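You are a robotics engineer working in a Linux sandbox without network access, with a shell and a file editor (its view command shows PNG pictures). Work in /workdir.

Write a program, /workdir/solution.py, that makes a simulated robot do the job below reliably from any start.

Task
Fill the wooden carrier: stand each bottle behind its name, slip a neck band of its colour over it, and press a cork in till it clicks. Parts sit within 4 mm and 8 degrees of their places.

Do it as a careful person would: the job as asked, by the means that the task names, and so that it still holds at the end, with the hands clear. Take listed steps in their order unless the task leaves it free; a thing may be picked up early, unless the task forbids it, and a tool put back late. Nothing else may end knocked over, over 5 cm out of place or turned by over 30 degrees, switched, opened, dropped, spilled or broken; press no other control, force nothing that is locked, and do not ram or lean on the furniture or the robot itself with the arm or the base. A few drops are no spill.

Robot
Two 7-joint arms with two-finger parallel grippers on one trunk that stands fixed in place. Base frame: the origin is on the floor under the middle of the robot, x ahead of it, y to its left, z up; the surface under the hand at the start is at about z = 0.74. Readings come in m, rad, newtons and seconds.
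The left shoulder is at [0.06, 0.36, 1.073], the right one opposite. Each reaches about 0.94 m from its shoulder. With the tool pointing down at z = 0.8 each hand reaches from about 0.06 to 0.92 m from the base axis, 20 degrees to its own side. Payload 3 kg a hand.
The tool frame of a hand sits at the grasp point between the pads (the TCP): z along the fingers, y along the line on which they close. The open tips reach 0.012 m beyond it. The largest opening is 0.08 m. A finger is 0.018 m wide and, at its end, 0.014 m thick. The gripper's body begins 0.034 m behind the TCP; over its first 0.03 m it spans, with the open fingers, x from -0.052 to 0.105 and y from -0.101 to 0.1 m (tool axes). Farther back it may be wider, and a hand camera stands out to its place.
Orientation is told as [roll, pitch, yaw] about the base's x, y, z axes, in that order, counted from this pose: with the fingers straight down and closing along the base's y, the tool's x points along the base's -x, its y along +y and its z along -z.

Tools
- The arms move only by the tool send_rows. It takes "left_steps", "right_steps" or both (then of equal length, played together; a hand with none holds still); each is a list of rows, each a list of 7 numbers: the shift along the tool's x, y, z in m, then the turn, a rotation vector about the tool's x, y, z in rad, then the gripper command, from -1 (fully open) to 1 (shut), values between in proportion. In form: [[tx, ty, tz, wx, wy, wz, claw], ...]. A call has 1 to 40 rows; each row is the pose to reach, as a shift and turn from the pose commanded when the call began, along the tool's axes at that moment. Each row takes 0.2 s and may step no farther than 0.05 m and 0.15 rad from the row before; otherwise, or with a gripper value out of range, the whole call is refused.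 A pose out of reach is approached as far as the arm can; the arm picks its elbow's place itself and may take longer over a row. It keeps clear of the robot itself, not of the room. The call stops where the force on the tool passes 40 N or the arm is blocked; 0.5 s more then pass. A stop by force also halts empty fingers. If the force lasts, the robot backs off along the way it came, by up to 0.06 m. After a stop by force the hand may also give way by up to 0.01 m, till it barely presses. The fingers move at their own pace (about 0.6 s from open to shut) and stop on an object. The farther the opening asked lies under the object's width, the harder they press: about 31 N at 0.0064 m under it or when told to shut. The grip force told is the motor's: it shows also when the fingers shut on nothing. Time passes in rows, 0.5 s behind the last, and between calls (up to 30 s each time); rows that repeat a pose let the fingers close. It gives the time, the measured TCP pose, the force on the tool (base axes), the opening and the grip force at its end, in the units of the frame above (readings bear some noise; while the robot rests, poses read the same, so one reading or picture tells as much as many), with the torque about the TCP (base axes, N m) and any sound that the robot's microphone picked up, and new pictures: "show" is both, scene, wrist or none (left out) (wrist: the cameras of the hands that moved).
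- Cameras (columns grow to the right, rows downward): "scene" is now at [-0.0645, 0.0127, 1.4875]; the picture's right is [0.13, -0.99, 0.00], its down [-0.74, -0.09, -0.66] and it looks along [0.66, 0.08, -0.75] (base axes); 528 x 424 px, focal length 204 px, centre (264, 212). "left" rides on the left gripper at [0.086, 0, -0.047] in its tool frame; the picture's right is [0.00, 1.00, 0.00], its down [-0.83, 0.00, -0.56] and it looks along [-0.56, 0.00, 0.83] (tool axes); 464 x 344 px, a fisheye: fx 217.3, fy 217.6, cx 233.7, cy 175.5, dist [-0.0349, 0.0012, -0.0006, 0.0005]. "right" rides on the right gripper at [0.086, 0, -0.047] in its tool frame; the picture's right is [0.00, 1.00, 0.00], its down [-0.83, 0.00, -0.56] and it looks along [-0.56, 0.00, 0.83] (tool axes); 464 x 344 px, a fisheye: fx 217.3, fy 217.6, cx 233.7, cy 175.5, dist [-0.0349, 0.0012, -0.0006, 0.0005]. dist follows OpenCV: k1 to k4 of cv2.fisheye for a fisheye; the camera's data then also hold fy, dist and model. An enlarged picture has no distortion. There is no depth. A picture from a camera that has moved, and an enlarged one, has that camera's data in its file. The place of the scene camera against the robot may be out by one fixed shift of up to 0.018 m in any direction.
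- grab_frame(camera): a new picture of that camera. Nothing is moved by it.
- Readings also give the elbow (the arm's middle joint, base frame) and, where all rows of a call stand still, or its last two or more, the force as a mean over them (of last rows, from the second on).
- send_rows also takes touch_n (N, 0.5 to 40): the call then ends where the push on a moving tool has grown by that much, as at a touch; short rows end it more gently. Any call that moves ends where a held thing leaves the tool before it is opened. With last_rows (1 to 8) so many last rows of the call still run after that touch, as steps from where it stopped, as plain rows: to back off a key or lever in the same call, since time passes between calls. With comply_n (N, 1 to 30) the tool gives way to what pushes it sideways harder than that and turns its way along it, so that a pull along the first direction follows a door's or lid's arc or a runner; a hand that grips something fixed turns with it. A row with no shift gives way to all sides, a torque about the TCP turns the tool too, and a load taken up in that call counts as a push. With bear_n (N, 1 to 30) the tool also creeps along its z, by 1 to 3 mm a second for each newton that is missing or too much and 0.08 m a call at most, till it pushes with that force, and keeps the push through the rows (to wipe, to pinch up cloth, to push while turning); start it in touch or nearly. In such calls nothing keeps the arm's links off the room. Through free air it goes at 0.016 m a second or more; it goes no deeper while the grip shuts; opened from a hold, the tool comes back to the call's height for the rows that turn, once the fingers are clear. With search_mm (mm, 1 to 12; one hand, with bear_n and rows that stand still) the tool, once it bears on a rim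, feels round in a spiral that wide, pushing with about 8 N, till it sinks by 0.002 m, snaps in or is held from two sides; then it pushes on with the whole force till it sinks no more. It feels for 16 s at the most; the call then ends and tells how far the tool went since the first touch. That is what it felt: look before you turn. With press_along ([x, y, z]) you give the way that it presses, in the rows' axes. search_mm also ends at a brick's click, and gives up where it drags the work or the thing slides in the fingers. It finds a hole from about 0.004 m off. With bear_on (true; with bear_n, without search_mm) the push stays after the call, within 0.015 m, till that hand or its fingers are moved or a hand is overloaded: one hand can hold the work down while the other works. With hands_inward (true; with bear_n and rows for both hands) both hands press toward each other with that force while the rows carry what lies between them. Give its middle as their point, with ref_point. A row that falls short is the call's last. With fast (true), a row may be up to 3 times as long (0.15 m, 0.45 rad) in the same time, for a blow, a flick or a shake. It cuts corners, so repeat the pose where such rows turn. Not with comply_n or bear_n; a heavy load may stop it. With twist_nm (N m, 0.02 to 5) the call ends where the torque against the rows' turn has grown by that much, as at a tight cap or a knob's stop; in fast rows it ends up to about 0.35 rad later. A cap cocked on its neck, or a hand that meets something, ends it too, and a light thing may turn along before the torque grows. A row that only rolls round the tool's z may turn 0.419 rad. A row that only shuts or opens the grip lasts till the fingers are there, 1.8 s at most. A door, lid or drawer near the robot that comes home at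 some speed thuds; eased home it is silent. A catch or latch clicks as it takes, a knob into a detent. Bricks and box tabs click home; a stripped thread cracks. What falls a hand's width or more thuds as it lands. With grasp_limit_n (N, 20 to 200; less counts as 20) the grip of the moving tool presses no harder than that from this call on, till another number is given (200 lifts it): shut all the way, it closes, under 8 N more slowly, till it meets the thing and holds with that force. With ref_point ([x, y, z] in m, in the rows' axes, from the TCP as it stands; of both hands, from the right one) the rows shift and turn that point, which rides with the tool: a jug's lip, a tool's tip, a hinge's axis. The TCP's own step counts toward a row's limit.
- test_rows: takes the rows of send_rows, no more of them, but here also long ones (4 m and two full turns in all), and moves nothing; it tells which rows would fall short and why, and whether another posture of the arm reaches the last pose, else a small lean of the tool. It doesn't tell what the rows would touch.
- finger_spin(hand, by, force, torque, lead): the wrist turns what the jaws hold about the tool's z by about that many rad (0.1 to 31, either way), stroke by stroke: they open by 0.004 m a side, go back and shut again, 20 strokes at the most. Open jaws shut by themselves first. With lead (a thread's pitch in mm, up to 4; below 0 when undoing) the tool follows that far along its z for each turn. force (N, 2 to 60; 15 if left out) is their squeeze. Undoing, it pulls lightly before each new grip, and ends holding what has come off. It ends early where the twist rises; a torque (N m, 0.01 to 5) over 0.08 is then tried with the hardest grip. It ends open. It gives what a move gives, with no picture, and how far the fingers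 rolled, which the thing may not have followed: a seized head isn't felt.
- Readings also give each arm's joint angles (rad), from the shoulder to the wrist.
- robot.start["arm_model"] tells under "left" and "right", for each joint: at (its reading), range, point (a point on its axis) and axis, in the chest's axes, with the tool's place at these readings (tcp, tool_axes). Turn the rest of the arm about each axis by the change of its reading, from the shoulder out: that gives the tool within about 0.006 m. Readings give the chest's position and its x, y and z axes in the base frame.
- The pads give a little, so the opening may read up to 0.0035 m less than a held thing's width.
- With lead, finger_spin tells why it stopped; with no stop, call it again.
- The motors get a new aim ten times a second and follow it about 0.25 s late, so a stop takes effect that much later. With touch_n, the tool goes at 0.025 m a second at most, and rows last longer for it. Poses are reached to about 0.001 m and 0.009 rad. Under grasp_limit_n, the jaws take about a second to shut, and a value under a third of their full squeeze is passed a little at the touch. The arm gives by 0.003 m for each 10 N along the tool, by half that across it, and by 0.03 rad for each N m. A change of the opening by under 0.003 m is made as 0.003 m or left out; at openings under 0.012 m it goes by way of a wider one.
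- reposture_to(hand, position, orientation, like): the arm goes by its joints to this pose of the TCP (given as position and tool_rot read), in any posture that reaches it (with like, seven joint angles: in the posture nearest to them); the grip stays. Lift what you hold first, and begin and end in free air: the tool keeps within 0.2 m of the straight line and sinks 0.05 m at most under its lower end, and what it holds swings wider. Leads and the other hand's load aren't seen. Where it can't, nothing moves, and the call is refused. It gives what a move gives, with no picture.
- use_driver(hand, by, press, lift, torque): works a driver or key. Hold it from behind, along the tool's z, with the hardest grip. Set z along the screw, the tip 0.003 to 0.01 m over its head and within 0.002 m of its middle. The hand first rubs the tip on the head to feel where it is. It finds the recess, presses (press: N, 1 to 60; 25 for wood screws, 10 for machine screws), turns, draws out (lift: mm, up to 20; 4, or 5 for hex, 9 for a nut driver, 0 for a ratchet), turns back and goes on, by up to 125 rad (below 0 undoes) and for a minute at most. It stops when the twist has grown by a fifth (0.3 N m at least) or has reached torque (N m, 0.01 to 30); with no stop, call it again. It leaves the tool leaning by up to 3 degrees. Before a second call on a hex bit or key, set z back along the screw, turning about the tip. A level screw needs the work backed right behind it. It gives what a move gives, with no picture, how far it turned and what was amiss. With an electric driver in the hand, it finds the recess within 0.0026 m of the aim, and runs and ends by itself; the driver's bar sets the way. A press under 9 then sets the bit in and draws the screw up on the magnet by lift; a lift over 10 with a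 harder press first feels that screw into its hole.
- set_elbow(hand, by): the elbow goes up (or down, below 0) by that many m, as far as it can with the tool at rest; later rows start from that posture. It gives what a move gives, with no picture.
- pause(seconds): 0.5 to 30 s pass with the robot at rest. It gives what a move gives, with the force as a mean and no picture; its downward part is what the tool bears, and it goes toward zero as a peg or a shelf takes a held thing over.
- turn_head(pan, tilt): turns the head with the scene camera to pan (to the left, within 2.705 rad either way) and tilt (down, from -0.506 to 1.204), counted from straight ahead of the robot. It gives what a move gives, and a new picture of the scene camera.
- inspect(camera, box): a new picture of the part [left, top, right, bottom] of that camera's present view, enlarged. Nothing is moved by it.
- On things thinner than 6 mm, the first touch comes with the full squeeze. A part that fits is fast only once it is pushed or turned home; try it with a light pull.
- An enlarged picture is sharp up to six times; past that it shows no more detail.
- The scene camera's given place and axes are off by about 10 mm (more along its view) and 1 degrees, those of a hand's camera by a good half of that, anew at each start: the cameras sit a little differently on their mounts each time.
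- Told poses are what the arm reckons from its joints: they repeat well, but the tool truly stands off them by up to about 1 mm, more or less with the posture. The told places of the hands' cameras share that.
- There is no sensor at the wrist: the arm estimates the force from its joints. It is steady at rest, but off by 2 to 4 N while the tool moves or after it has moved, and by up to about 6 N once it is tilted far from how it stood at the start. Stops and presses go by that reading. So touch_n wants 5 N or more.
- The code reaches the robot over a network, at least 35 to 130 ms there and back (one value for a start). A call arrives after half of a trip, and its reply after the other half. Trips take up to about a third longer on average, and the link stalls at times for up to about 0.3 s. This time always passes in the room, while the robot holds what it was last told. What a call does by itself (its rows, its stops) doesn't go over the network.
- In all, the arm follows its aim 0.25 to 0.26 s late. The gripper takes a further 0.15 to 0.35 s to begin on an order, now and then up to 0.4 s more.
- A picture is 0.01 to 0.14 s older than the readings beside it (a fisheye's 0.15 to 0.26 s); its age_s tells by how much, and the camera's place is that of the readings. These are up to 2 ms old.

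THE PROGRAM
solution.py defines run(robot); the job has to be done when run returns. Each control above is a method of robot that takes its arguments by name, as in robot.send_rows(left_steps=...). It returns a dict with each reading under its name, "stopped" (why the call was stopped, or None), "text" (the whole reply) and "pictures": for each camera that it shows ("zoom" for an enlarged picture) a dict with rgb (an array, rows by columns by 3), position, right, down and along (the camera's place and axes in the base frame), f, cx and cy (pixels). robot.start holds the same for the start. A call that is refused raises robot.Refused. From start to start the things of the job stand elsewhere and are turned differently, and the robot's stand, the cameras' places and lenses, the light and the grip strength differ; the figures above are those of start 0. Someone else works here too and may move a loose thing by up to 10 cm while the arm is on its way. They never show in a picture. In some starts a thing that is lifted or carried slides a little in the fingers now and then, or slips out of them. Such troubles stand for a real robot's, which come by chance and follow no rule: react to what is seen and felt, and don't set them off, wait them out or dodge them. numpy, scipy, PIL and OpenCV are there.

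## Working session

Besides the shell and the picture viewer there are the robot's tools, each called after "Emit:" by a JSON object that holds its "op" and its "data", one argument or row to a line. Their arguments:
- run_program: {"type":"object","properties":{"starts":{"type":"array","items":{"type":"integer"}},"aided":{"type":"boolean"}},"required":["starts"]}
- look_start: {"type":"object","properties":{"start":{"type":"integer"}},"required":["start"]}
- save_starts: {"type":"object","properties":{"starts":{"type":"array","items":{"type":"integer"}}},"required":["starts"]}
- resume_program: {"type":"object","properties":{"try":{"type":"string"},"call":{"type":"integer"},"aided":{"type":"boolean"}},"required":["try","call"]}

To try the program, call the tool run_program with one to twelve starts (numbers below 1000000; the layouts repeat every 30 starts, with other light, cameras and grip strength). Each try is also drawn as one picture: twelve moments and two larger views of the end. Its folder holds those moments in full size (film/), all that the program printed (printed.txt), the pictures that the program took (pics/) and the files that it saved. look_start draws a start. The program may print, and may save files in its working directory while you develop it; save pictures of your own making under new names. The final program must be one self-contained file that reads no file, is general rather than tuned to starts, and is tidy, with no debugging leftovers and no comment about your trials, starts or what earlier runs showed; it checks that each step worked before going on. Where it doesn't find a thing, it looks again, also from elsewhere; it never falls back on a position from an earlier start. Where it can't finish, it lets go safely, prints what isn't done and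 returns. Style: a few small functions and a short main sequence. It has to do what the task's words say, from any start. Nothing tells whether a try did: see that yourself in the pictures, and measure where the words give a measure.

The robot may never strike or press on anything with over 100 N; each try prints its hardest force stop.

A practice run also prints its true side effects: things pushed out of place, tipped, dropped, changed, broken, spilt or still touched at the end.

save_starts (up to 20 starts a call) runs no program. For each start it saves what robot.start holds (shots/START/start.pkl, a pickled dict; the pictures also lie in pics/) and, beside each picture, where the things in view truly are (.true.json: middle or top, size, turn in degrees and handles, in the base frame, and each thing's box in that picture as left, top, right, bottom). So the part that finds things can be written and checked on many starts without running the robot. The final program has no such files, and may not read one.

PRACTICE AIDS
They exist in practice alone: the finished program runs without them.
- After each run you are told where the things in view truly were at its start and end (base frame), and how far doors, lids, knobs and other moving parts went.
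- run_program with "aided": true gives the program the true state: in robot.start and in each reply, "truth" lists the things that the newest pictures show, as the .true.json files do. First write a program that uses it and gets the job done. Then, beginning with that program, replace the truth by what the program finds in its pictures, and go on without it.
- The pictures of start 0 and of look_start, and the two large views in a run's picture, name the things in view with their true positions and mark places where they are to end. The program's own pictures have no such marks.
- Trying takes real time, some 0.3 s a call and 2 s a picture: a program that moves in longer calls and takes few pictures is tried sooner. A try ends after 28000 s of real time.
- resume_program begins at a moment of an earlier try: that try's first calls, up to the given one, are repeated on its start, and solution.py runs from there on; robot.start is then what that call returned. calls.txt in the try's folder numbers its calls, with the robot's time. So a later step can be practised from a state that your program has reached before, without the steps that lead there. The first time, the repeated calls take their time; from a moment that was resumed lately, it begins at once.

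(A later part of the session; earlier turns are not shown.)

Emit:
{"op": "run_program", "data": {
  "starts": [31,32,33,45,47,49]
}}

```text
start 31: the program ran to its end; ended at 492 s after 294 calls; force stops 0; side effects: none; picture: runs/021_start31/film.png
truly, at the start (base frame, m): wooden carrier middle [0.669, 0.093, 0.767], turned -86.0 degrees; cherry cordial bottle middle [0.649, 0.376, 0.8], turned -76.0 degrees; neck band middle [0.484, -0.037, 0.748], turned -94.0 degrees; cherry cordial bottle middle [0.505, 0.272, 0.8], turned -103.0 degrees; neck band middle [0.518, 0.127, 0.748], turned 105.0 degrees; quince cordial bottle middle [0.736, 0.393, 0.8], turned -53.0 degrees; neck band middle [0.545, 0.072, 0.748], turned -94.0 degrees; quince cordial bottle middle [0.615, 0.273, 0.8], turned -115.0 degrees; neck band middle [0.479, -0.164, 0.748], turned -93.0 degrees; mint cordial bottle middle [0.525, 0.345, 0.8], turned -63.0 degrees; neck band middle [0.437, 0.114, 0.748], turned -97.0 degrees; mint cordial bottle middle [0.741, 0.294, 0.8], turned -71.0 degrees; neck band middle [0.462, 0.028, 0.748], turned 177.0 degrees; cork stopper middle [0.567, -0.131, 0.754], turned -116.0 degrees; cork stopper middle [0.546, -0.242, 0.754], turned -11.0 degrees; cork stopper middle [0.836, -0.127, 0.754], turned 61.0 degrees
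truly, at the end (base frame, m): wooden carrier middle [0.669, 0.093, 0.767], turned -86.0 degrees; cherry cordial bottle middle [0.697, 0.164, 0.811], turned -98.0 degrees; neck band middle [0.699, 0.163, 0.847], turned -82.0 degrees; cherry cordial bottle middle [0.484, 0.159, 0.762], turned 168.0 degrees; neck band middle [0.518, 0.127, 0.748], turned 105.0 degrees; quince cordial bottle middle [0.636, 0.09, 0.811], turned -75.0 degrees; neck band middle [0.637, 0.09, 0.847], turned -116.0 degrees; quince cordial bottle middle [0.703, 0.096, 0.811], turned -131.0 degrees; neck band middle [0.704, 0.096, 0.847], turned -70.0 degrees; mint cordial bottle middle [0.641, 0.022, 0.811], turned -94.0 degrees; neck band middle [0.641, 0.022, 0.847], turned -142.0 degrees; mint cordial bottle middle [0.709, 0.028, 0.811], turned -96.0 degrees; neck band middle [0.707, 0.027, 0.847], turned -169.0 degrees; cork stopper middle [0.641, 0.022, 0.87], turned -146.0 degrees; cork stopper middle [0.703, 0.096, 0.87], turned 11.0 degrees; cork stopper middle [0.836, -0.127, 0.754], turned 61.0 degrees
DROP bottle -1.0 [0.5  0.27 0.91]
Setback: emulated slip
Setback: no hand can get at the bottle
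Setback: no hand can get at the bottle
Setback: no hand can get at the bottle
Setback: no hand can get at the bottle
Setback: no hand can get at the bottle
Setback: no hand can get at the bottle
Setback: no hand can get at the bottle
Not done: the bottle in the front row, left hole.
Not done: the band in the front row, left hole.
Not done: the cork in the front row, left hole.

start 32: the program ran to its end; ended at 1236 s after 645 calls; force stops 0; side effects: none; picture: runs/021_start32/film.png
truly, at the start (base frame, m): wooden carrier middle [0.645, 0.2, 0.767], turned -90.0 degrees; cherry cordial bottle middle [0.649, 0.468, 0.8], turned -71.0 degrees; neck band middle [0.529, -0.009, 0.748], turned -108.0 degrees; cherry cordial bottle middle [0.492, 0.372, 0.8], turned -107.0 degrees; neck band middle [0.456, 0.186, 0.748], turned -157.0 degrees; quince cordial bottle middle [0.721, 0.493, 0.8], turned -71.0 degrees; neck band middle [0.515, 0.171, 0.748], turned -98.0 degrees; quince cordial bottle middle [0.646, 0.38, 0.8], turned -85.0 degrees; neck band middle [0.536, -0.13, 0.748], turned -79.0 degrees; mint cordial bottle middle [0.568, 0.378, 0.8], turned -68.0 degrees; neck band middle [0.44, 0.254, 0.748], turned -89.0 degrees; mint cordial bottle middle [0.713, 0.363, 0.8], turned -94.0 degrees; neck band middle [0.478, 0.107, 0.748], turned -94.0 degrees; cork stopper middle [0.652, -0.158, 0.754], turned 61.0 degrees; cork stopper middle [0.779, 0.043, 0.754], turned -47.0 degrees; cork stopper middle [0.802, 0.154, 0.754], turned 143.0 degrees
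truly, at the end (base frame, m): wooden carrier middle [0.645, 0.2, 0.767], turned -90.0 degrees; cherry cordial bottle middle [0.611, 0.269, 0.811], turned -86.0 degrees; neck band middle [0.611, 0.268, 0.847], turned -87.0 degrees; cherry cordial bottle middle [0.68, 0.269, 0.811], turned -115.0 degrees; neck band middle [0.681, 0.269, 0.847], turned -172.0 degrees; quince cordial bottle middle [0.611, 0.201, 0.811], turned -101.0 degrees; neck band middle [0.679, 0.2, 0.847], turned -129.0 degrees; quince cordial bottle middle [0.68, 0.2, 0.811], turned -99.0 degrees; neck band middle [0.636, 0.101, 0.8], turned -76.0 degrees; mint cordial bottle middle [0.611, 0.133, 0.811], turned -90.0 degrees; neck band middle [0.679, 0.133, 0.847], turned -103.0 degrees; mint cordial bottle middle [0.679, 0.133, 0.811], turned -117.0 degrees; neck band middle [0.612, 0.133, 0.847], turned -94.0 degrees; cork stopper middle [0.598, -0.177, 0.754], turned 159.0 degrees; cork stopper middle [0.611, 0.133, 0.87], turned -69.0 degrees; cork stopper middle [0.68, 0.2, 0.87], turned 121.0 degrees
DROP bottle 0.19 [0.7  0.44 1.02]
Setback: emulated slip
DROP band 0.68 [0.63 0.09 0.93]
Setback: emulated slip
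Setback: the right arm was stopped on its way
Setback: the right arm was stopped on its way
Setback: the right arm was stopped on its way
Setback: the right arm was stopped on its way
Setback: the right arm was stopped on its way
Setback: the right arm was stopped on its way
Setback: the right arm was stopped on its way
Setback: the right arm was stopped on its way
DROP cork -1.0 [ 0.65 -0.16  0.82]
Setback: emulated slip
Setback: no hand can get at the cork
Not done: the band in the front row, middle hole.
Not done: the cork in the front row, middle hole.

start 33: the program ran to its end; ended at 636 s after 365 calls; force stops 0; side effects: none; picture: runs/021_start33/film.png
truly, at the start (base frame, m): wooden carrier middle [0.65, 0.148, 0.767], turned -89.0 degrees; cherry cordial bottle middle [0.659, 0.445, 0.8], turned -71.0 degrees; neck band middle [0.504, -0.005, 0.748], turned -103.0 degrees; cherry cordial bottle middle [0.505, 0.32, 0.8], turned -108.0 degrees; neck band middle [0.463, 0.139, 0.748], turned -101.0 degrees; quince cordial bottle middle [0.801, 0.317, 0.8], turned -82.0 degrees; neck band middle [0.527, 0.153, 0.748], turned -77.0 degrees; quince cordial bottle middle [0.665, 0.352, 0.8], turned -97.0 degrees; neck band middle [0.463, -0.162, 0.748], turned -131.0 degrees; mint cordial bottle middle [0.524, 0.394, 0.8], turned -65.0 degrees; neck band middle [0.506, 0.235, 0.748], turned -104.0 degrees; mint cordial bottle middle [0.776, 0.252, 0.8], turned -97.0 degrees; neck band middle [0.524, 0.05, 0.748], turned 178.0 degrees; cork stopper middle [0.786, 0.169, 0.754], turned 15.0 degrees; cork stopper middle [0.576, -0.236, 0.754], turned -70.0 degrees; cork stopper middle [0.802, 0.09, 0.754], turned -8.0 degrees
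truly, at the end (base frame, m): wooden carrier middle [0.65, 0.148, 0.767], turned -89.0 degrees; cherry cordial bottle middle [0.683, 0.217, 0.811], turned -101.0 degrees; neck band middle [0.615, 0.215, 0.847], turned -118.0 degrees; cherry cordial bottle middle [0.614, 0.215, 0.811], turned -115.0 degrees; neck band middle [0.683, 0.216, 0.847], turned -107.0 degrees; quince cordial bottle middle [0.616, 0.148, 0.811], turned -104.0 degrees; neck band middle [0.616, 0.147, 0.847], turned -114.0 degrees; quince cordial bottle middle [0.683, 0.148, 0.811], turned -119.0 degrees; neck band middle [0.684, 0.149, 0.847], turned -116.0 degrees; mint cordial bottle middle [0.617, 0.079, 0.811], turned -103.0 degrees; neck band middle [0.686, 0.08, 0.847], turned -119.0 degrees; mint cordial bottle middle [0.685, 0.08, 0.811], turned -111.0 degrees; neck band middle [0.618, 0.079, 0.847], turned 118.0 degrees; cork stopper middle [0.683, 0.148, 0.87], turned 144.0 degrees; cork stopper middle [0.629, -0.208, 0.754], turned -50.0 degrees; cork stopper middle [0.685, 0.08, 0.87], turned -8.0 degrees
DROP bottle -1.0 [0.5  0.32 0.91]
Setback: emulated slip
DROP band -1.0 [ 0.5  -0.01  0.82]
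Setback: emulated slip
DROP cork -1.0 [ 0.58 -0.23  0.82]
Setback: emulated slip
Setback: the cork is not where it was
Setback: no hand can get at the cork
Setback: no hand can get at the cork
Setback: no hand can get at the cork
Setback: no hand can get at the cork
Setback: no hand can get at the cork
Setback: no hand can get at the cork
Setback: no hand can get at the cork
Not done: the cork in the front row, left hole.

start 45: the program ran to its end; ended at 678 s after 375 calls; force stops 0; side effects: none; picture: runs/021_start45/film.png
truly, at the start (base frame, m): wooden carrier middle [0.654, 0.098, 0.767], turned -88.0 degrees; cherry cordial bottle middle [0.649, 0.392, 0.8], turned -80.0 degrees; neck band middle [0.436, 0.044, 0.748], turned -68.0 degrees; cherry cordial bottle middle [0.573, 0.269, 0.8], turned 16.0 degrees; neck band middle [0.496, 0.144, 0.748], turned -86.0 degrees; quince cordial bottle middle [0.718, 0.391, 0.8], turned -103.0 degrees; neck band middle [0.528, 0.086, 0.748], turned -87.0 degrees; quince cordial bottle middle [0.659, 0.287, 0.8], turned -89.0 degrees; neck band middle [0.444, -0.056, 0.748], turned 53.0 degrees; mint cordial bottle middle [0.553, 0.357, 0.8], turned -63.0 degrees; neck band middle [0.512, 0.22, 0.748], turned -92.0 degrees; mint cordial bottle middle [0.722, 0.275, 0.8], turned -101.0 degrees; neck band middle [0.523, 0.011, 0.748], turned -80.0 degrees; cork stopper middle [0.553, -0.303, 0.754], turned 98.0 degrees; cork stopper middle [0.758, -0.105, 0.754], turned 104.0 degrees; cork stopper middle [0.858, -0.122, 0.754], turned -167.0 degrees
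truly, at the end (base frame, m): wooden carrier middle [0.654, 0.098, 0.767], turned -88.0 degrees; cherry cordial bottle middle [0.617, 0.165, 0.811], turned -94.0 degrees; neck band middle [0.654, 0.134, 0.795], turned 171.0 degrees; cherry cordial bottle middle [0.686, 0.167, 0.811], turned 3.0 degrees; neck band middle [0.686, 0.167, 0.847], turned -92.0 degrees; quince cordial bottle middle [0.62, 0.098, 0.811], turned -133.0 degrees; neck band middle [0.621, 0.096, 0.847], turned -120.0 degrees; quince cordial bottle middle [0.687, 0.1, 0.811], turned -102.0 degrees; neck band middle [0.687, 0.1, 0.847], turned 62.0 degrees; mint cordial bottle middle [0.691, 0.031, 0.811], turned -94.0 degrees; neck band middle [0.691, 0.031, 0.847], turned -115.0 degrees; mint cordial bottle middle [0.622, 0.029, 0.811], turned -138.0 degrees; neck band middle [0.621, 0.029, 0.847], turned -118.0 degrees; cork stopper middle [0.598, -0.141, 0.777], turned 98.0 degrees; cork stopper middle [0.622, 0.029, 0.87], turned 155.0 degrees; cork stopper middle [0.62, 0.098, 0.87], turned -145.0 degrees
DROP bottle 0.43 [0.63 0.3  1.02]
Setback: emulated slip
DROP band 0.81 [0.64 0.14 0.93]
Setback: emulated slip
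DROP cork 0.34 [ 0.6  -0.14  0.94]
Setback: emulated slip
Not done: the band in the front row, left hole.
Not done: the cork in the front row, left hole.

start 47: the program ran to its end; ended at 1210 s after 610 calls; force stops 0; side effects: none; picture: runs/021_start47/film.png
truly, at the start (base frame, m): wooden carrier middle [0.639, 0.199, 0.767], turned -90.0 degrees; cherry cordial bottle middle [0.658, 0.461, 0.8], turned -152.0 degrees; neck band middle [0.442, 0.161, 0.748], turned -99.0 degrees; cherry cordial bottle middle [0.577, 0.369, 0.8], turned -119.0 degrees; neck band middle [0.499, 0.223, 0.748], turned -93.0 degrees; quince cordial bottle middle [0.838, 0.434, 0.8], turned 7.0 degrees; neck band middle [0.518, 0.166, 0.748], turned -85.0 degrees; quince cordial bottle middle [0.668, 0.393, 0.8], turned -91.0 degrees; neck band middle [0.439, 0.095, 0.748], turned -15.0 degrees; mint cordial bottle middle [0.553, 0.475, 0.8], turned -32.0 degrees; neck band middle [0.509, 0.325, 0.748], turned -83.0 degrees; mint cordial bottle middle [0.762, 0.315, 0.8], turned -98.0 degrees; neck band middle [0.517, 0.105, 0.748], turned -102.0 degrees; cork stopper middle [0.432, 0.041, 0.754], turned -85.0 degrees; cork stopper middle [0.738, -0.196, 0.754], turned -19.0 degrees; cork stopper middle [0.765, 0.203, 0.754], turned 38.0 degrees
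truly, at the end (base frame, m): wooden carrier middle [0.639, 0.199, 0.767], turned -90.0 degrees; cherry cordial bottle middle [0.606, 0.266, 0.811], turned -166.0 degrees; neck band middle [0.673, 0.266, 0.847], turned -106.0 degrees; cherry cordial bottle middle [0.674, 0.266, 0.811], turned -126.0 degrees; neck band middle [0.606, 0.266, 0.847], turned -116.0 degrees; quince cordial bottle middle [0.672, 0.198, 0.811], turned -25.0 degrees; neck band middle [0.605, 0.199, 0.847], turned -117.0 degrees; quince cordial bottle middle [0.605, 0.199, 0.811], turned -113.0 degrees; neck band middle [0.673, 0.198, 0.847], turned -2.0 degrees; mint cordial bottle middle [0.674, 0.131, 0.811], turned -69.0 degrees; neck band middle [0.675, 0.131, 0.847], turned -98.0 degrees; mint cordial bottle middle [0.624, 0.151, 0.847], turned -100.0 degrees; neck band middle [0.517, 0.105, 0.748], turned -102.0 degrees; cork stopper middle [0.674, 0.266, 0.87], turned -84.0 degrees; cork stopper middle [0.605, 0.199, 0.87], turned 18.0 degrees; cork stopper middle [0.382, 0.242, 0.755], turned 173.0 degrees
DROP bottle 0.89 [0.62 0.15 1.02]
Setback: emulated slip
Setback: the right arm was stopped on its way
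Setback: the right arm was stopped on its way
Setback: the right arm was stopped on its way
Setback: the right arm was stopped on its way
Setback: the right arm was stopped on its way
Setback: the right arm was stopped on its way
Setback: the right arm was stopped on its way
DROP band 0.41 [0.55 0.18 0.93]
Setback: emulated slip
DROP cork -1.0 [0.4  0.27 0.82]
Setback: emulated slip
Setback: the right arm was stopped on its way
Not done: the bottle in the front row, right hole.
Not done: the band in the front row, right hole.
Not done: the cork in the front row, right hole.

start 49: the program ran to its end; ended at 1460 s after 744 calls; force stops 8, the hardest at 59 N; side effects: none; picture: runs/021_start49/film.png
truly, at the start (base frame, m): wooden carrier middle [0.686, 0.003, 0.767], turned -86.0 degrees; cherry cordial bottle middle [0.65, 0.254, 0.8], turned -78.0 degrees; neck band middle [0.546, -0.157, 0.748], turned -96.0 degrees; cherry cordial bottle middle [0.55, 0.17, 0.8], turned -100.0 degrees; neck band middle [0.558, 0.044, 0.748], turned -65.0 degrees; quince cordial bottle middle [0.816, 0.251, 0.8], turned -102.0 degrees; neck band middle [0.518, -0.027, 0.748], turned 24.0 degrees; quince cordial bottle middle [0.656, 0.178, 0.8], turned -104.0 degrees; neck band middle [0.41, -0.11, 0.748], turned -76.0 degrees; mint cordial bottle middle [0.51, 0.271, 0.8], turned -97.0 degrees; neck band middle [0.464, 0.104, 0.748], turned -96.0 degrees; mint cordial bottle middle [0.731, 0.18, 0.8], turned -105.0 degrees; neck band middle [0.537, -0.094, 0.748], turned -85.0 degrees; cork stopper middle [0.515, -0.279, 0.754], turned 129.0 degrees; cork stopper middle [0.64, -0.405, 0.754], turned 125.0 degrees; cork stopper middle [0.437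, -0.019, 0.754], turned 165.0 degrees
truly, at the end (base frame, m): wooden carrier middle [0.686, 0.003, 0.767], turned -86.0 degrees; cherry cordial bottle middle [0.646, 0.068, 0.811], turned -101.0 degrees; neck band middle [0.647, 0.067, 0.847], turned -104.0 degrees; cherry cordial bottle middle [0.715, 0.072, 0.811], turned -108.0 degrees; neck band middle [0.715, 0.073, 0.847], turned -87.0 degrees; quince cordial bottle middle [0.53, 0.192, 0.8], turned -121.0 degrees; neck band middle [0.719, 0.004, 0.847], turned 24.0 degrees; quince cordial bottle middle [0.72, 0.005, 0.811], turned -111.0 degrees; neck band middle [0.41, -0.11, 0.748], turned -76.0 degrees; mint cordial bottle middle [0.726, -0.063, 0.811], turned -128.0 degrees; neck band middle [0.726, -0.063, 0.847], turned -118.0 degrees; mint cordial bottle middle [0.67, -0.023, 0.847], turned -105.0 degrees; neck band middle [0.537, -0.094, 0.748], turned -85.0 degrees; cork stopper middle [0.715, 0.072, 0.87], turned 152.0 degrees; cork stopper middle [0.659, 0.014, 0.763], turned 161.0 degrees; cork stopper middle [0.726, -0.063, 0.87], turned 180.0 degrees
DROP bottle 0.82 [ 0.67 -0.02  1.02]
Setback: emulated slip
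Setback: the right arm was stopped on its way
Setback: the right arm was stopped on its way
Setback: the right arm was stopped on its way
Setback: the right arm was stopped on its way
Setback: the right arm was stopped on its way
Setback: the right arm was stopped on its way
Setback: the right arm was stopped on its way
Setback: the left arm was stopped on its way
Setback: the left arm was stopped on its way
Setback: the left arm was stopped on its way
Setback: the left arm was stopped on its way
Setback: the left arm was stopped on its way
Setback: the left arm was stopped on its way
Setback: the left arm was stopped on its way
Setback: the left arm was stopped on its way
Setback: the right arm was stopped on its way
Setback: the right arm was stopped on its way
Setback: the right arm was stopped on its way
Setback: the right arm was stopped on its way
Setback: the right arm was stopped on its way
Setback: the cork is not where it was
Setback: the cork is not where it was
Setback: the right arm was stopped on its way
Not done: the bottle in the front row, right hole.
Not done: the bottle in the front row, middle hole.
Not done: the band in the front row, right hole.
Not done: the band in the front row, middle hole.
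Not done: the cork in the front row, right hole.
Not done: the cork in the front row, middle hole.
Not done: the cork in the front row, left hole.
```

```bash
cd /workdir; wc -l src/*.py; cat src/a_model.py src/b_vision.py
```

```text
  153 src/a_model.py
  294 src/b_vision.py
  136 src/c_arm.py
  105 src/d_plan.py
  484 src/e_job.py
 1172 total
"""Fill the wooden carrier: six bottles, then their neck bands, then the corks.

Everything is found with the two hand cameras, which are first calibrated on the
carrier's holes. Lengths are in metres and angles in radians, in the base frame.
"""
from contextlib import suppress
from copy import copy
from dataclasses import astuple, dataclass, replace
from itertools import permutations, product

import cv2
import numpy as np
from scipy.spatial.transform import Rotation

# ---------------------------------------------------------------- the things

UP = np.array([0.0, 0.0, 1.0])
TABLE = 0.74
DECK = TABLE + 0.047                # top of the carrier
FLOOR = TABLE + 0.011               # where a bottle stands in the carrier
MOUTH = FLOOR + 0.1205              # top of a bottle in the carrier
RACK_TOP = TABLE + 0.021
HOLE_RADIUS, HOLE_PITCH = 0.02265, 0.068
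CARRIER_HALF, RACK_HALF, CARD_HALF = (0.078, 0.118), (0.0535, 0.0825), 0.21
COLOURS = ("red", "yellow", "green")

# Ranges of hue (degrees), saturation and brightness, with the table as grey 1.
PAINTS = {
    "red": ((8, 40), (0.15, 9), (0.15, 9)),
    "yellow": ((63, 95), (0.23, 9), (0.4, 9)),
    "green": ((112, 178), (0.15, 9), (0.25, 9)),
    "cork": ((57, 75), (0.085, 0.235), (0.75, 9)),
    "plug": ((53, 62), (0.19, 0.34), (0.6, 9)),
    "wood": ((55, 65), (0.215, 0.345), (1.0, 9)),
    "rack": ((42, 55), (0.19, 0.40), (0.45, 1.2)),
    "white": ((-200, 200), (-1, 0.075), (1.5, 9)),
}


@dataclass(frozen=True)
class Kind:
    """A solid of revolution. Profiles are lists of (radius, height over the foot) in mm."""
    name: str
    radius: float
    width: float        # thickness between the fingers
    grip: float         # height of the grasp point over the foot
    side_grip: float    # the same, when it lies on its side
    entry: float        # z of the foot where it meets its place
    seat: float         # z of the foot when it is home
    rests: tuple        # (tilt, height of the foot) of the ways it can rest on the table
    body: tuple         # profile that the hand keeps clear of
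    rims: tuple         # profile whose edges are measured
    patches: tuple      # (profile, whether it shows the paint) of its silhouette, bottom first

    @property
    def opening(self):
        return self.width + 0.016


BOTTLE = Kind("bottle", 0.0223, width=0.022, grip=0.105, side_grip=0.1, entry=DECK, seat=FLOOR,
              rests=((0, 0), (np.pi / 2, 0.022)),
              body=((22.3, 15), (22.3, 45), (22.3, 76), (16, 89), (12, 105), (12, 120.5)),
              rims=((22.3, 32), (22.3, 66)),
              patches=((((19, 3), (19, 32)), 0), (((22.3, 32), (22.3, 39)), 1), (((22.3, 39), (22.3, 59)), 0),
                       (((22.3, 59), (22.3, 66)), 1), (((22.3, 66), (11, 96)), 0),
                       (((17, 66), (17, 73), (9, 86)), 1)))
BAND = Kind("band", 0.017, width=0.033, grip=0.016, side_grip=0.008, entry=MOUTH, seat=FLOOR + 0.088,
            rests=((0, 0), (np.pi / 2, 0.017)),
            body=((17, 0), (17, 16)),
            rims=((16.2, 0), (16.9, 1), (16.9, 15), (16.2, 16)),
            patches=((((16.9, 0), (16.9, 16)), 1), (((12.8, 16),), 0)))
CORK = Kind("cork", 0.015, width=0.029, grip=0.024, side_grip=0.022, entry=MOUTH, seat=FLOOR + 0.105,
            rests=((0, 0), (1.15, 0.0066), (np.pi, 0.028)),
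            body=((8, 0), (15, 16), (15, 28)),
            rims=((14.4, 16), (15, 17), (15, 26), (14.4, 27.4), (13, 28)),
            patches=((((7, 0), (8.2, 16)), 0), (((15, 16), (15, 26), (13, 28)), 1)))


@dataclass(eq=False)
class Part:
    kind: Kind
    paint: str
    foot: np.ndarray
    axis: np.ndarray
    score: float = 0.0

    def at(self, height):
        return self.foot + height * self.axis

    @property
    def standing(self):
        return self.axis[2] > 0.9

    @property
    def middle(self):
        """The middle of its coloured portion."""
        return self.at(np.mean([z for _, z in self.kind.patches[-1][0] + self.kind.rims]) / 1000)


@dataclass
class Frame:
    """Place and turn of something that stands flat on the table."""
    x: float
    y: float
    yaw: float

    def at(self, ahead, left, z):
        return spin(self.yaw) @ [ahead, left, z] + [self.x, self.y, 0]

    def local(self, points):
        return (points - np.array([self.x, self.y, 0])) @ spin(self.yaw)


SLOTS = [(row, column) for row in (0.5, -0.5) for column in (-1, 0, 1)]     # rear row first


def slot_point(carrier, slot, z):
    return carrier.at(slot[0] * HOLE_PITCH, slot[1] * HOLE_PITCH, z)


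# ---------------------------------------------------------------- geometry

def unit(vectors):
    return vectors / np.maximum(np.linalg.norm(vectors, axis=-1, keepdims=True), 1e-9)


def turn(rotation_vector):
    return Rotation.from_rotvec(rotation_vector).as_matrix()


def spin(yaw):
    return turn(np.multiply.outer(yaw, UP))


def across(axis):
    """Two unit vectors square to the axis and to each other."""
    first = unit(np.cross(axis, np.eye(3)[np.argmin(np.abs(axis))]))
    return np.array([first, np.cross(axis, first)])


def circles(foot, axis, profile, count=72):
    """Points on the circles of a profile, and their outward directions."""
    angles = np.linspace(0, 2 * np.pi, count, endpoint=False)
    radial = np.c_[np.cos(angles), np.sin(angles)] @ across(axis)
    points = [foot + (radius * radial + height * axis) / 1000 for radius, height in profile]
    return np.vstack(points), np.tile(radial, (len(profile), 1))


def fill_hull(canvas, pixels, value):
    corners = cv2.convexHull(np.round(np.clip(pixels, -2000, 2000) * 16).astype(np.int32))
    cv2.fillConvexPoly(canvas, corners, value, shift=4)


# ---------------------------------------------------------------- seeing

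# How far a fit may shift (x, y, z) and turn (about x, y, z) a part.
ON_TABLE = (0.005, 0.005, 1e-6, 1e-6, 1e-6, 1e-6)
ROLLING = (0.005, 0.005, 1e-6, 1e-6, 1e-6, 0.2)
IN_HOLE = (0.001, 0.001, 1e-6, 1e-6, 1e-6, 1e-6)
IN_HAND = (0.001, 0.001, 0.0005, 0.005, 0.01, 1e-6)
SLID = (0.0003, 0.001, 0.003, 0.005, 0.01, 1e-6)
TURNED = (0.005, 0.001, 0.005, 0.01, 0.15, 1e-6)
SURE = 0.55                         # a part with a lower score is only a guess


def score_of(part):
    return part.score


def table_grey(rgb):
    """The table's colour: the median of the picture's colourless pixels."""
    pixels, grey = rgb[::4, ::4].reshape(-1, 3) + 1.0, np.ones(3)
    for spread in (0.3, 0.15, 0.08):
        even = pixels / grey
        plain = (np.ptp(even, axis=1) < spread * even.mean(axis=1)) & (pixels.mean(axis=1) > 40)
        grey = np.median(pixels[plain], axis=0) if plain.any() else grey
    return grey


class View:
    """An enlarged picture, white-balanced, with its camera."""

    def __init__(self, picture, grey, mount):
        self.picture, self.paints = picture, {}
        self.strip = np.inf     # edges count only this near to y = 0
        self.rgb = cv2.GaussianBlur((picture["rgb"] / grey).astype(np.float32), (0, 0), 0.9)
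        self.f, self.centre = picture["f"], np.array([picture["cx"], picture["cy"]]) - 0.5
        self.correct(mount)

    def correct(self, mount):
        """Applies the mount's error: a shift and a turn, in the camera's axes."""
        told = np.array([self.picture[name] for name in ("right", "down", "along")]).T
        told = Rotation.from_matrix(told).as_matrix()
        self.eye = self.picture["position"] + told @ mount[:3]
        self.axes = told @ turn(mount[3:])

    def pixels(self, points):
        local = (points - self.eye) @ self.axes
        return local[..., :2] / np.maximum(local[..., 2:], 1e-3) * self.f + self.centre

    def sees(self, points, margin=0):
        pixels = self.pixels(points)
        return np.all((pixels > margin) & (pixels < np.array(self.rgb.shape[1::-1]) - 1 - margin), axis=-1)

    def toward(self, point, z):
        """Where the line of sight through a point has the height z."""
        return self.eye + (point - self.eye) * (z - self.eye[2]) / (point[2] - self.eye[2])

    def sample(self, image, points):
        """The image's values at a two-dimensional array of points."""
        return cv2.remap(image, self.pixels(points).astype(np.float32), None, cv2.INTER_LINEAR)

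    def paint(self, name):
        """For each pixel, how surely it has this paint, from 0 to 1."""
        if name not in self.paints:
            red, green, blue = np.moveaxis(self.rgb / (self.rgb.sum(axis=2, keepdims=True) + 1e-3), 2, 0)
            u, v = red - green, (red + green) / 2 - blue
            values = np.degrees(np.arctan2(v, u)), np.hypot(u, v), self.rgb.max(axis=2)
            margins = [np.minimum(value - low, high - value) / soft
                       for value, (low, high), soft in zip(values, PAINTS[name], (3, 0.04, 0.25))]
            self.paints[name] = np.clip(0.5 + np.min(margins, axis=0), 0, 1).astype(np.float32)
        return self.paints[name]


def locate(views, paint, z, stencil, size):
    """Finds a flat pattern at height z. The stencil gives, for points in the pattern's own
    axes, 1 where the paint belongs, -1 where it does not, else 0. Returns (Frame, score)."""
    step, corner = 0.002, np.array([0.1, -0.8])
    grid = np.moveaxis(np.mgrid[0:600, 0:800], 0, -1) * step + corner
    grid = np.dstack([grid, np.full(grid.shape[:2], z)])
    plan = sum(view.sample(view.paint(paint), grid) for view in views)
    plan = (plan / np.maximum(sum(view.sees(grid) for view in views), 1)).astype(np.float32)
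    half = round(size / step)
    cells = np.moveaxis(np.mgrid[-half:half + 1, -half:half + 1], 0, -1) * step

    def trial(yaw):
        signs = stencil(*np.moveaxis(cells @ spin(yaw)[:2, :2], -1, 0))
        weights = (signs > 0) / np.sum(signs > 0) - (signs < 0) / np.sum(signs < 0)
        _, score, _, (column, row) = cv2.minMaxLoc(cv2.filter2D(plan, -1, weights.astype(np.float32)))
        return Frame(*grid[row, column, :2], yaw), score

    rough = max(map(trial, np.radians(np.arange(-40, 41, 5))), key=lambda found: found[1])[0]
    return max(map(trial, rough.yaw + np.radians(np.arange(-3, 4))), key=lambda found: found[1])


def carrier_stencil(a, b):
    hole = np.min([np.hypot(a - row * HOLE_PITCH, b - column * HOLE_PITCH) for row, column in SLOTS], axis=0)
    beyond = np.maximum(np.abs(a) - CARRIER_HALF[0], np.abs(b) - CARRIER_HALF[1])
    return np.where((hole < HOLE_RADIUS) | ((beyond > 0) & (beyond < 0.012)), -1, beyond < 0)


def rack_stencil(a, b):
    beyond = np.maximum(np.abs(a) - RACK_HALF[0], np.abs(b) - RACK_HALF[1])
    return np.where(beyond < 0, 1, -1 * (beyond < 0.012))


def card_stencil(a, b):
    """The white strip along the card's lower edge."""
    beyond = np.maximum(-a, np.abs(b) - CARD_HALF)
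    return np.where(beyond < 0, 1, -1 * (beyond < 0.015)) * (a < 0.015)


def slide(view, part, span):
    """Slides the part's silhouette over the picture, by up to span either way.
    Returns the part where it fits best, with that score."""
    step, middle = part.kind.radius / 16, part.middle
    sight = middle - view.eye
    plane = across(unit(sight))
    half, room = (48 if part.kind is BOTTLE else 32), round(span / step)
    stencil = np.full((2 * half + 1,) * 2, 2, np.uint8)
    for profile, weight in part.kind.patches[::1 if part.axis @ sight < 0 else -1]:
        rays = circles(part.foot, part.axis, profile, 24)[0] - view.eye
        fill_hull(stencil, rays @ plane.T * (sight @ sight / (rays @ sight))[:, None] / step + half, weight)
    inside, halo = stencil == 1, (cv2.erode(stencil, np.ones((9, 9))) < 2) & (stencil == 2)
    weights = (inside / max(inside.sum(), 1) - halo / max(halo.sum(), 1)).astype(np.float32)
    offsets = np.arange(-half - room, half + room + 1) * step
    grid = middle + offsets[None, :, None] * plane[0] + offsets[:, None, None] * plane[1]
    scores = cv2.matchTemplate(view.sample(view.paint(part.paint), grid), weights, cv2.TM_CCORR)
    _, score, _, best = cv2.minMaxLoc(scores)
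    return replace(part, foot=part.foot + (np.array(best) - room) * step @ plane, score=score)


def resting(view, kind, paint, point, rest, heading=0.0):
    """The part resting on the table with its middle in line with the point."""
    tilt, height = rest
    part = Part(kind, paint, np.array([0, 0, TABLE + height]), spin(heading) @ [np.sin(tilt), 0, np.cos(tilt)])
    return replace(part, foot=part.foot + view.toward(point, part.middle[2]) - part.middle)


def proven(view, part, sigmas=ON_TABLE):
    """The part fitted to its edges, scored by these and by its silhouette."""
    starts = [part]
    if part.kind is BOTTLE and part.standing:          # its two rims look much alike
        away = unit((part.foot - view.eye) * [1, 1, 0])
        starts += [replace(part, foot=part.foot + shift * away) for shift in (-0.008, 0.008, 0.016)]
    fits = [refine(view, start, sigmas) for start in starts]
    fits = [replace(fit, score=np.sqrt(max(slide(view, fit, 0).score, 0) * fit.score)) for fit in fits]
    return max(fits, key=score_of)


def identify(view, paint, point):
    """The part that best explains a coloured spot: upright, unless a fallen one fits better."""
    def trial(kind, rest, heading=0.0):
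        found = slide(view, resting(view, kind, paint, point, rest, heading), 1.2 * kind.radius)
        return replace(resting(view, kind, paint, found.middle, rest, heading), score=found.score)

    def plausible(part):
        return part.kind is not CORK or view.sample(view.paint("plug"), part.at(0.002)[None, None]).item() > 0.4

    kinds = [CORK] if paint == "cork" else [BOTTLE, BAND]
    best = max((proven(view, trial(kind, kind.rests[0])) for kind in kinds), key=score_of)
    for kind in kinds if best.score < 0.75 else ():
        fallen = [trial(kind, rest, heading) for rest in kind.rests[1:]
                  for heading in np.arange(0, 2 * np.pi, np.pi / 8 if rest[0] < 3 else 7)]
        for part in sorted(filter(plausible, fallen), key=score_of)[-2:]:
            part = proven(view, part, ROLLING)
            best = part if part.score > max(best.score + 0.1, 0.62) and plausible(part) else best
    return best


def find_parts(view, hidden=(), allowed=lambda point: True):
    """The parts resting on the table. The hulls of the hidden point sets are passed over."""
    parts, depth = [], abs((view.eye[2] - TABLE) / view.axes[2, 2])
    for paint in COLOURS + ("cork",):
        spots = view.paint(paint).copy()
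        for points in hidden:
            fill_hull(spots, view.pixels(points), 0)
        spots = cv2.GaussianBlur(spots, (0, 0), 0.011 * view.f / depth)
        for row, column in np.argwhere((spots >= cv2.dilate(spots, np.ones((15, 15)))) & (spots > 0.2))[:30]:
            point = view.toward(view.eye + view.axes @ np.r_[((column, row) - view.centre) / view.f, 1], DECK)
            if allowed(point):
                parts.append(identify(view, paint, point))
    return [part for part in parts if part.score > 0.4 and allowed(part.middle)
            and view.sees(circles(part.foot, part.axis, part.kind.rims)[0]).all()]


def edge_gaps(view, paint, points, tangents, outward, reach):
    """Seeks the paint's edge across a curve. Returns the directions searched, the distances
    from the curve to the edge, and the edge's strength."""
    normals = unit(np.cross(tangents, points - view.eye))
    normals *= np.sign(np.sum(normals * outward, axis=1, keepdims=True))
    step = 0.6 * np.linalg.norm(points.sum(axis=0) / max(len(points), 1) - view.eye) / view.f
    count = int(reach / step) + 6
    offsets = np.arange(-count, count + 1) * step
    lines = points[:, None] + offsets[:, None] * normals[:, None]
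    rgb, inside = view.sample(view.rgb, lines), view.sample(view.paint(paint), lines)
    contrast = np.linalg.norm(rgb[:, 6:-4] - rgb[:, 4:-6], axis=2)
    strength = contrast * inside[:, :-10] * (1 - 0.6 * inside[:, 10:]) * view.sees(points, 6)[:, None]
    rows, best = np.arange(len(points)), np.clip(strength.argmax(axis=1), 1, strength.shape[1] - 2)
    around = np.clip(best[:, None] + np.arange(-3, 4), 0, contrast.shape[1] - 1)
    weights = contrast[rows[:, None], around] ** 4 + 1e-12
    gaps = offsets[5] + step * np.sum(weights * around, axis=1) / weights.sum(axis=1)
    return normals, gaps, strength[rows, best]


def part_edges(view, part, reach):
    """A bottle shows the near halves of its label's rims, anything else its outline."""
    points, radial = circles(part.foot, part.axis, part.kind.rims, 120)
    outward = points - part.at(np.mean(part.kind.rims, axis=0)[1] / 1000)
    if part.kind is BOTTLE:
        facing = np.sum(radial * unit(view.eye - points), axis=1)
        if abs(part.foot[2] - FLOOR) < 0.002 and part.axis[2] > 0.99:
            facing[points[:, 2] < DECK] = -1
        shown = facing >= min(0.03, facing.max())
        outward = np.outer(outward @ part.axis, part.axis)
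    else:
        shown = cv2.convexHull(view.pixels(points).astype(np.float32), returnPoints=False).ravel()
    points, tangents, outward = points[shown], np.cross(part.axis, radial[shown]), outward[shown]
    free = np.abs(points[:, 1]) <= max(view.strip, np.abs(points[:, 1]).min())
    return (points[free], *edge_gaps(view, part.paint, points[free], tangents[free], outward[free], reach))


def hole_edges(view, centre, reach):
    points, radial = circles(centre, UP, [(HOLE_RADIUS * 1000, 0)], 60)
    return (points, *edge_gaps(view, "wood", points, np.cross(UP, radial), -radial, reach))


def robust_step(slopes, gaps, strength, reach, sigmas, drift=0.0):
    """The change of the unknowns that closes most gaps. Sigmas tell how far each unknown may be
    from its first guess, drift how far it has gone already."""
    trust, sigmas = np.minimum(strength / 0.08, 1) ** 2, np.asarray(sigmas, float)
    scaled, change = slopes * sigmas, np.zeros(len(sigmas))
    for width in reach * np.array([1, 0.5, 0.3, 0.2, 0.2]):
        weights = trust / (1 + ((gaps - slopes @ change) / width) ** 2) ** 2 / 0.001 ** 2
        change = sigmas * np.linalg.solve(scaled.T * weights @ scaled + np.eye(len(sigmas)),
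                                          scaled.T * weights @ gaps - drift / sigmas)
    return change


def support(gaps, strength):
    """The share of a curve that lies on a clear edge."""
    return np.mean((np.abs(gaps) < 0.0007) & (strength > 0.04))


def refine(view, part, sigmas, pivot=0.0):
    """Fits a part to its edges. Sigmas are for its shift and for its turn about the point at
    the height pivot. The score of the result is its support."""
    drift = np.zeros(6)
    for reach in (0.004, 0.0025, 0.0015, 0.001):
        points, normals, gaps, strength = part_edges(view, part, reach)
        slopes = np.c_[normals, np.cross(points - part.at(pivot), normals)]
        change = robust_step(slopes, gaps, strength, reach, sigmas, drift)
        axis, drift = turn(change[3:]) @ part.axis, drift + change
        part = replace(part, foot=part.at(pivot) + change[:3] - pivot * axis, axis=axis,
                       score=support(gaps - slopes @ change, strength))
    return part


def calibrate(views, carrier):
    """Fits the camera's mount and the empty carrier's place together, on the rims of the holes.
    Returns (mount, carrier, support)."""
    mount, sigmas = np.zeros(6), [0.005] * 3 + [0.01] * 3 + [0.02, 0.02, 0.1]
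    for reach in (0.012, 0.008, 0.004, 0.002, 0.001, 0.001):
        found = []
        for view, slot in product(views, SLOTS):
            view.correct(mount)
            points, normals, gaps, strength = hole_edges(view, slot_point(carrier, slot, DECK), reach)
            found.append(np.c_[-normals @ view.axes, -np.cross(points - view.eye, normals) @ view.axes,
                               carrier_slopes(carrier, points, normals), gaps, strength])
        *slopes, gaps, strength = np.vstack(found).T
        change = robust_step(np.transpose(slopes), gaps, strength, reach, sigmas, np.r_[mount, 0, 0, 0])
        mount, carrier = mount + change[:6], Frame(*change[6:] + [carrier.x, carrier.y, carrier.yaw])
    for view in views:
        view.correct(mount)
    return mount, carrier, support(gaps, strength)


def track_carrier(view, carrier, bottles):
    """Fits the carrier's place to its empty holes and to the bottles (by slot) in the others.
    Returns it with the support of the two clearest slots."""
    def edges(slot, reach):
        if slot in bottles:
            return part_edges(view, replace(bottles[slot], foot=slot_point(carrier, slot, FLOOR)), reach)
        return hole_edges(view, slot_point(carrier, slot, DECK), reach)

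    drift = np.zeros(3)
    for reach in (0.005, 0.003, 0.0015, 0.001):
        points, normals, gaps, strength = map(np.concatenate, zip(*[edges(slot, reach) for slot in SLOTS]))
        change = robust_step(carrier_slopes(carrier, points, normals), gaps, strength, reach, (0.003, 0.003, 0.01), drift)
        carrier, drift = Frame(*change + astuple(carrier)), drift + change
    return carrier, np.mean(sorted(support(*edges(slot, 0.001)[2:]) for slot in SLOTS)[-2:])


def carrier_slopes(carrier, points, normals):
    return np.c_[normals[:, :2], np.cross(points - carrier.at(0, 0, 0), normals)[:, 2]]
```

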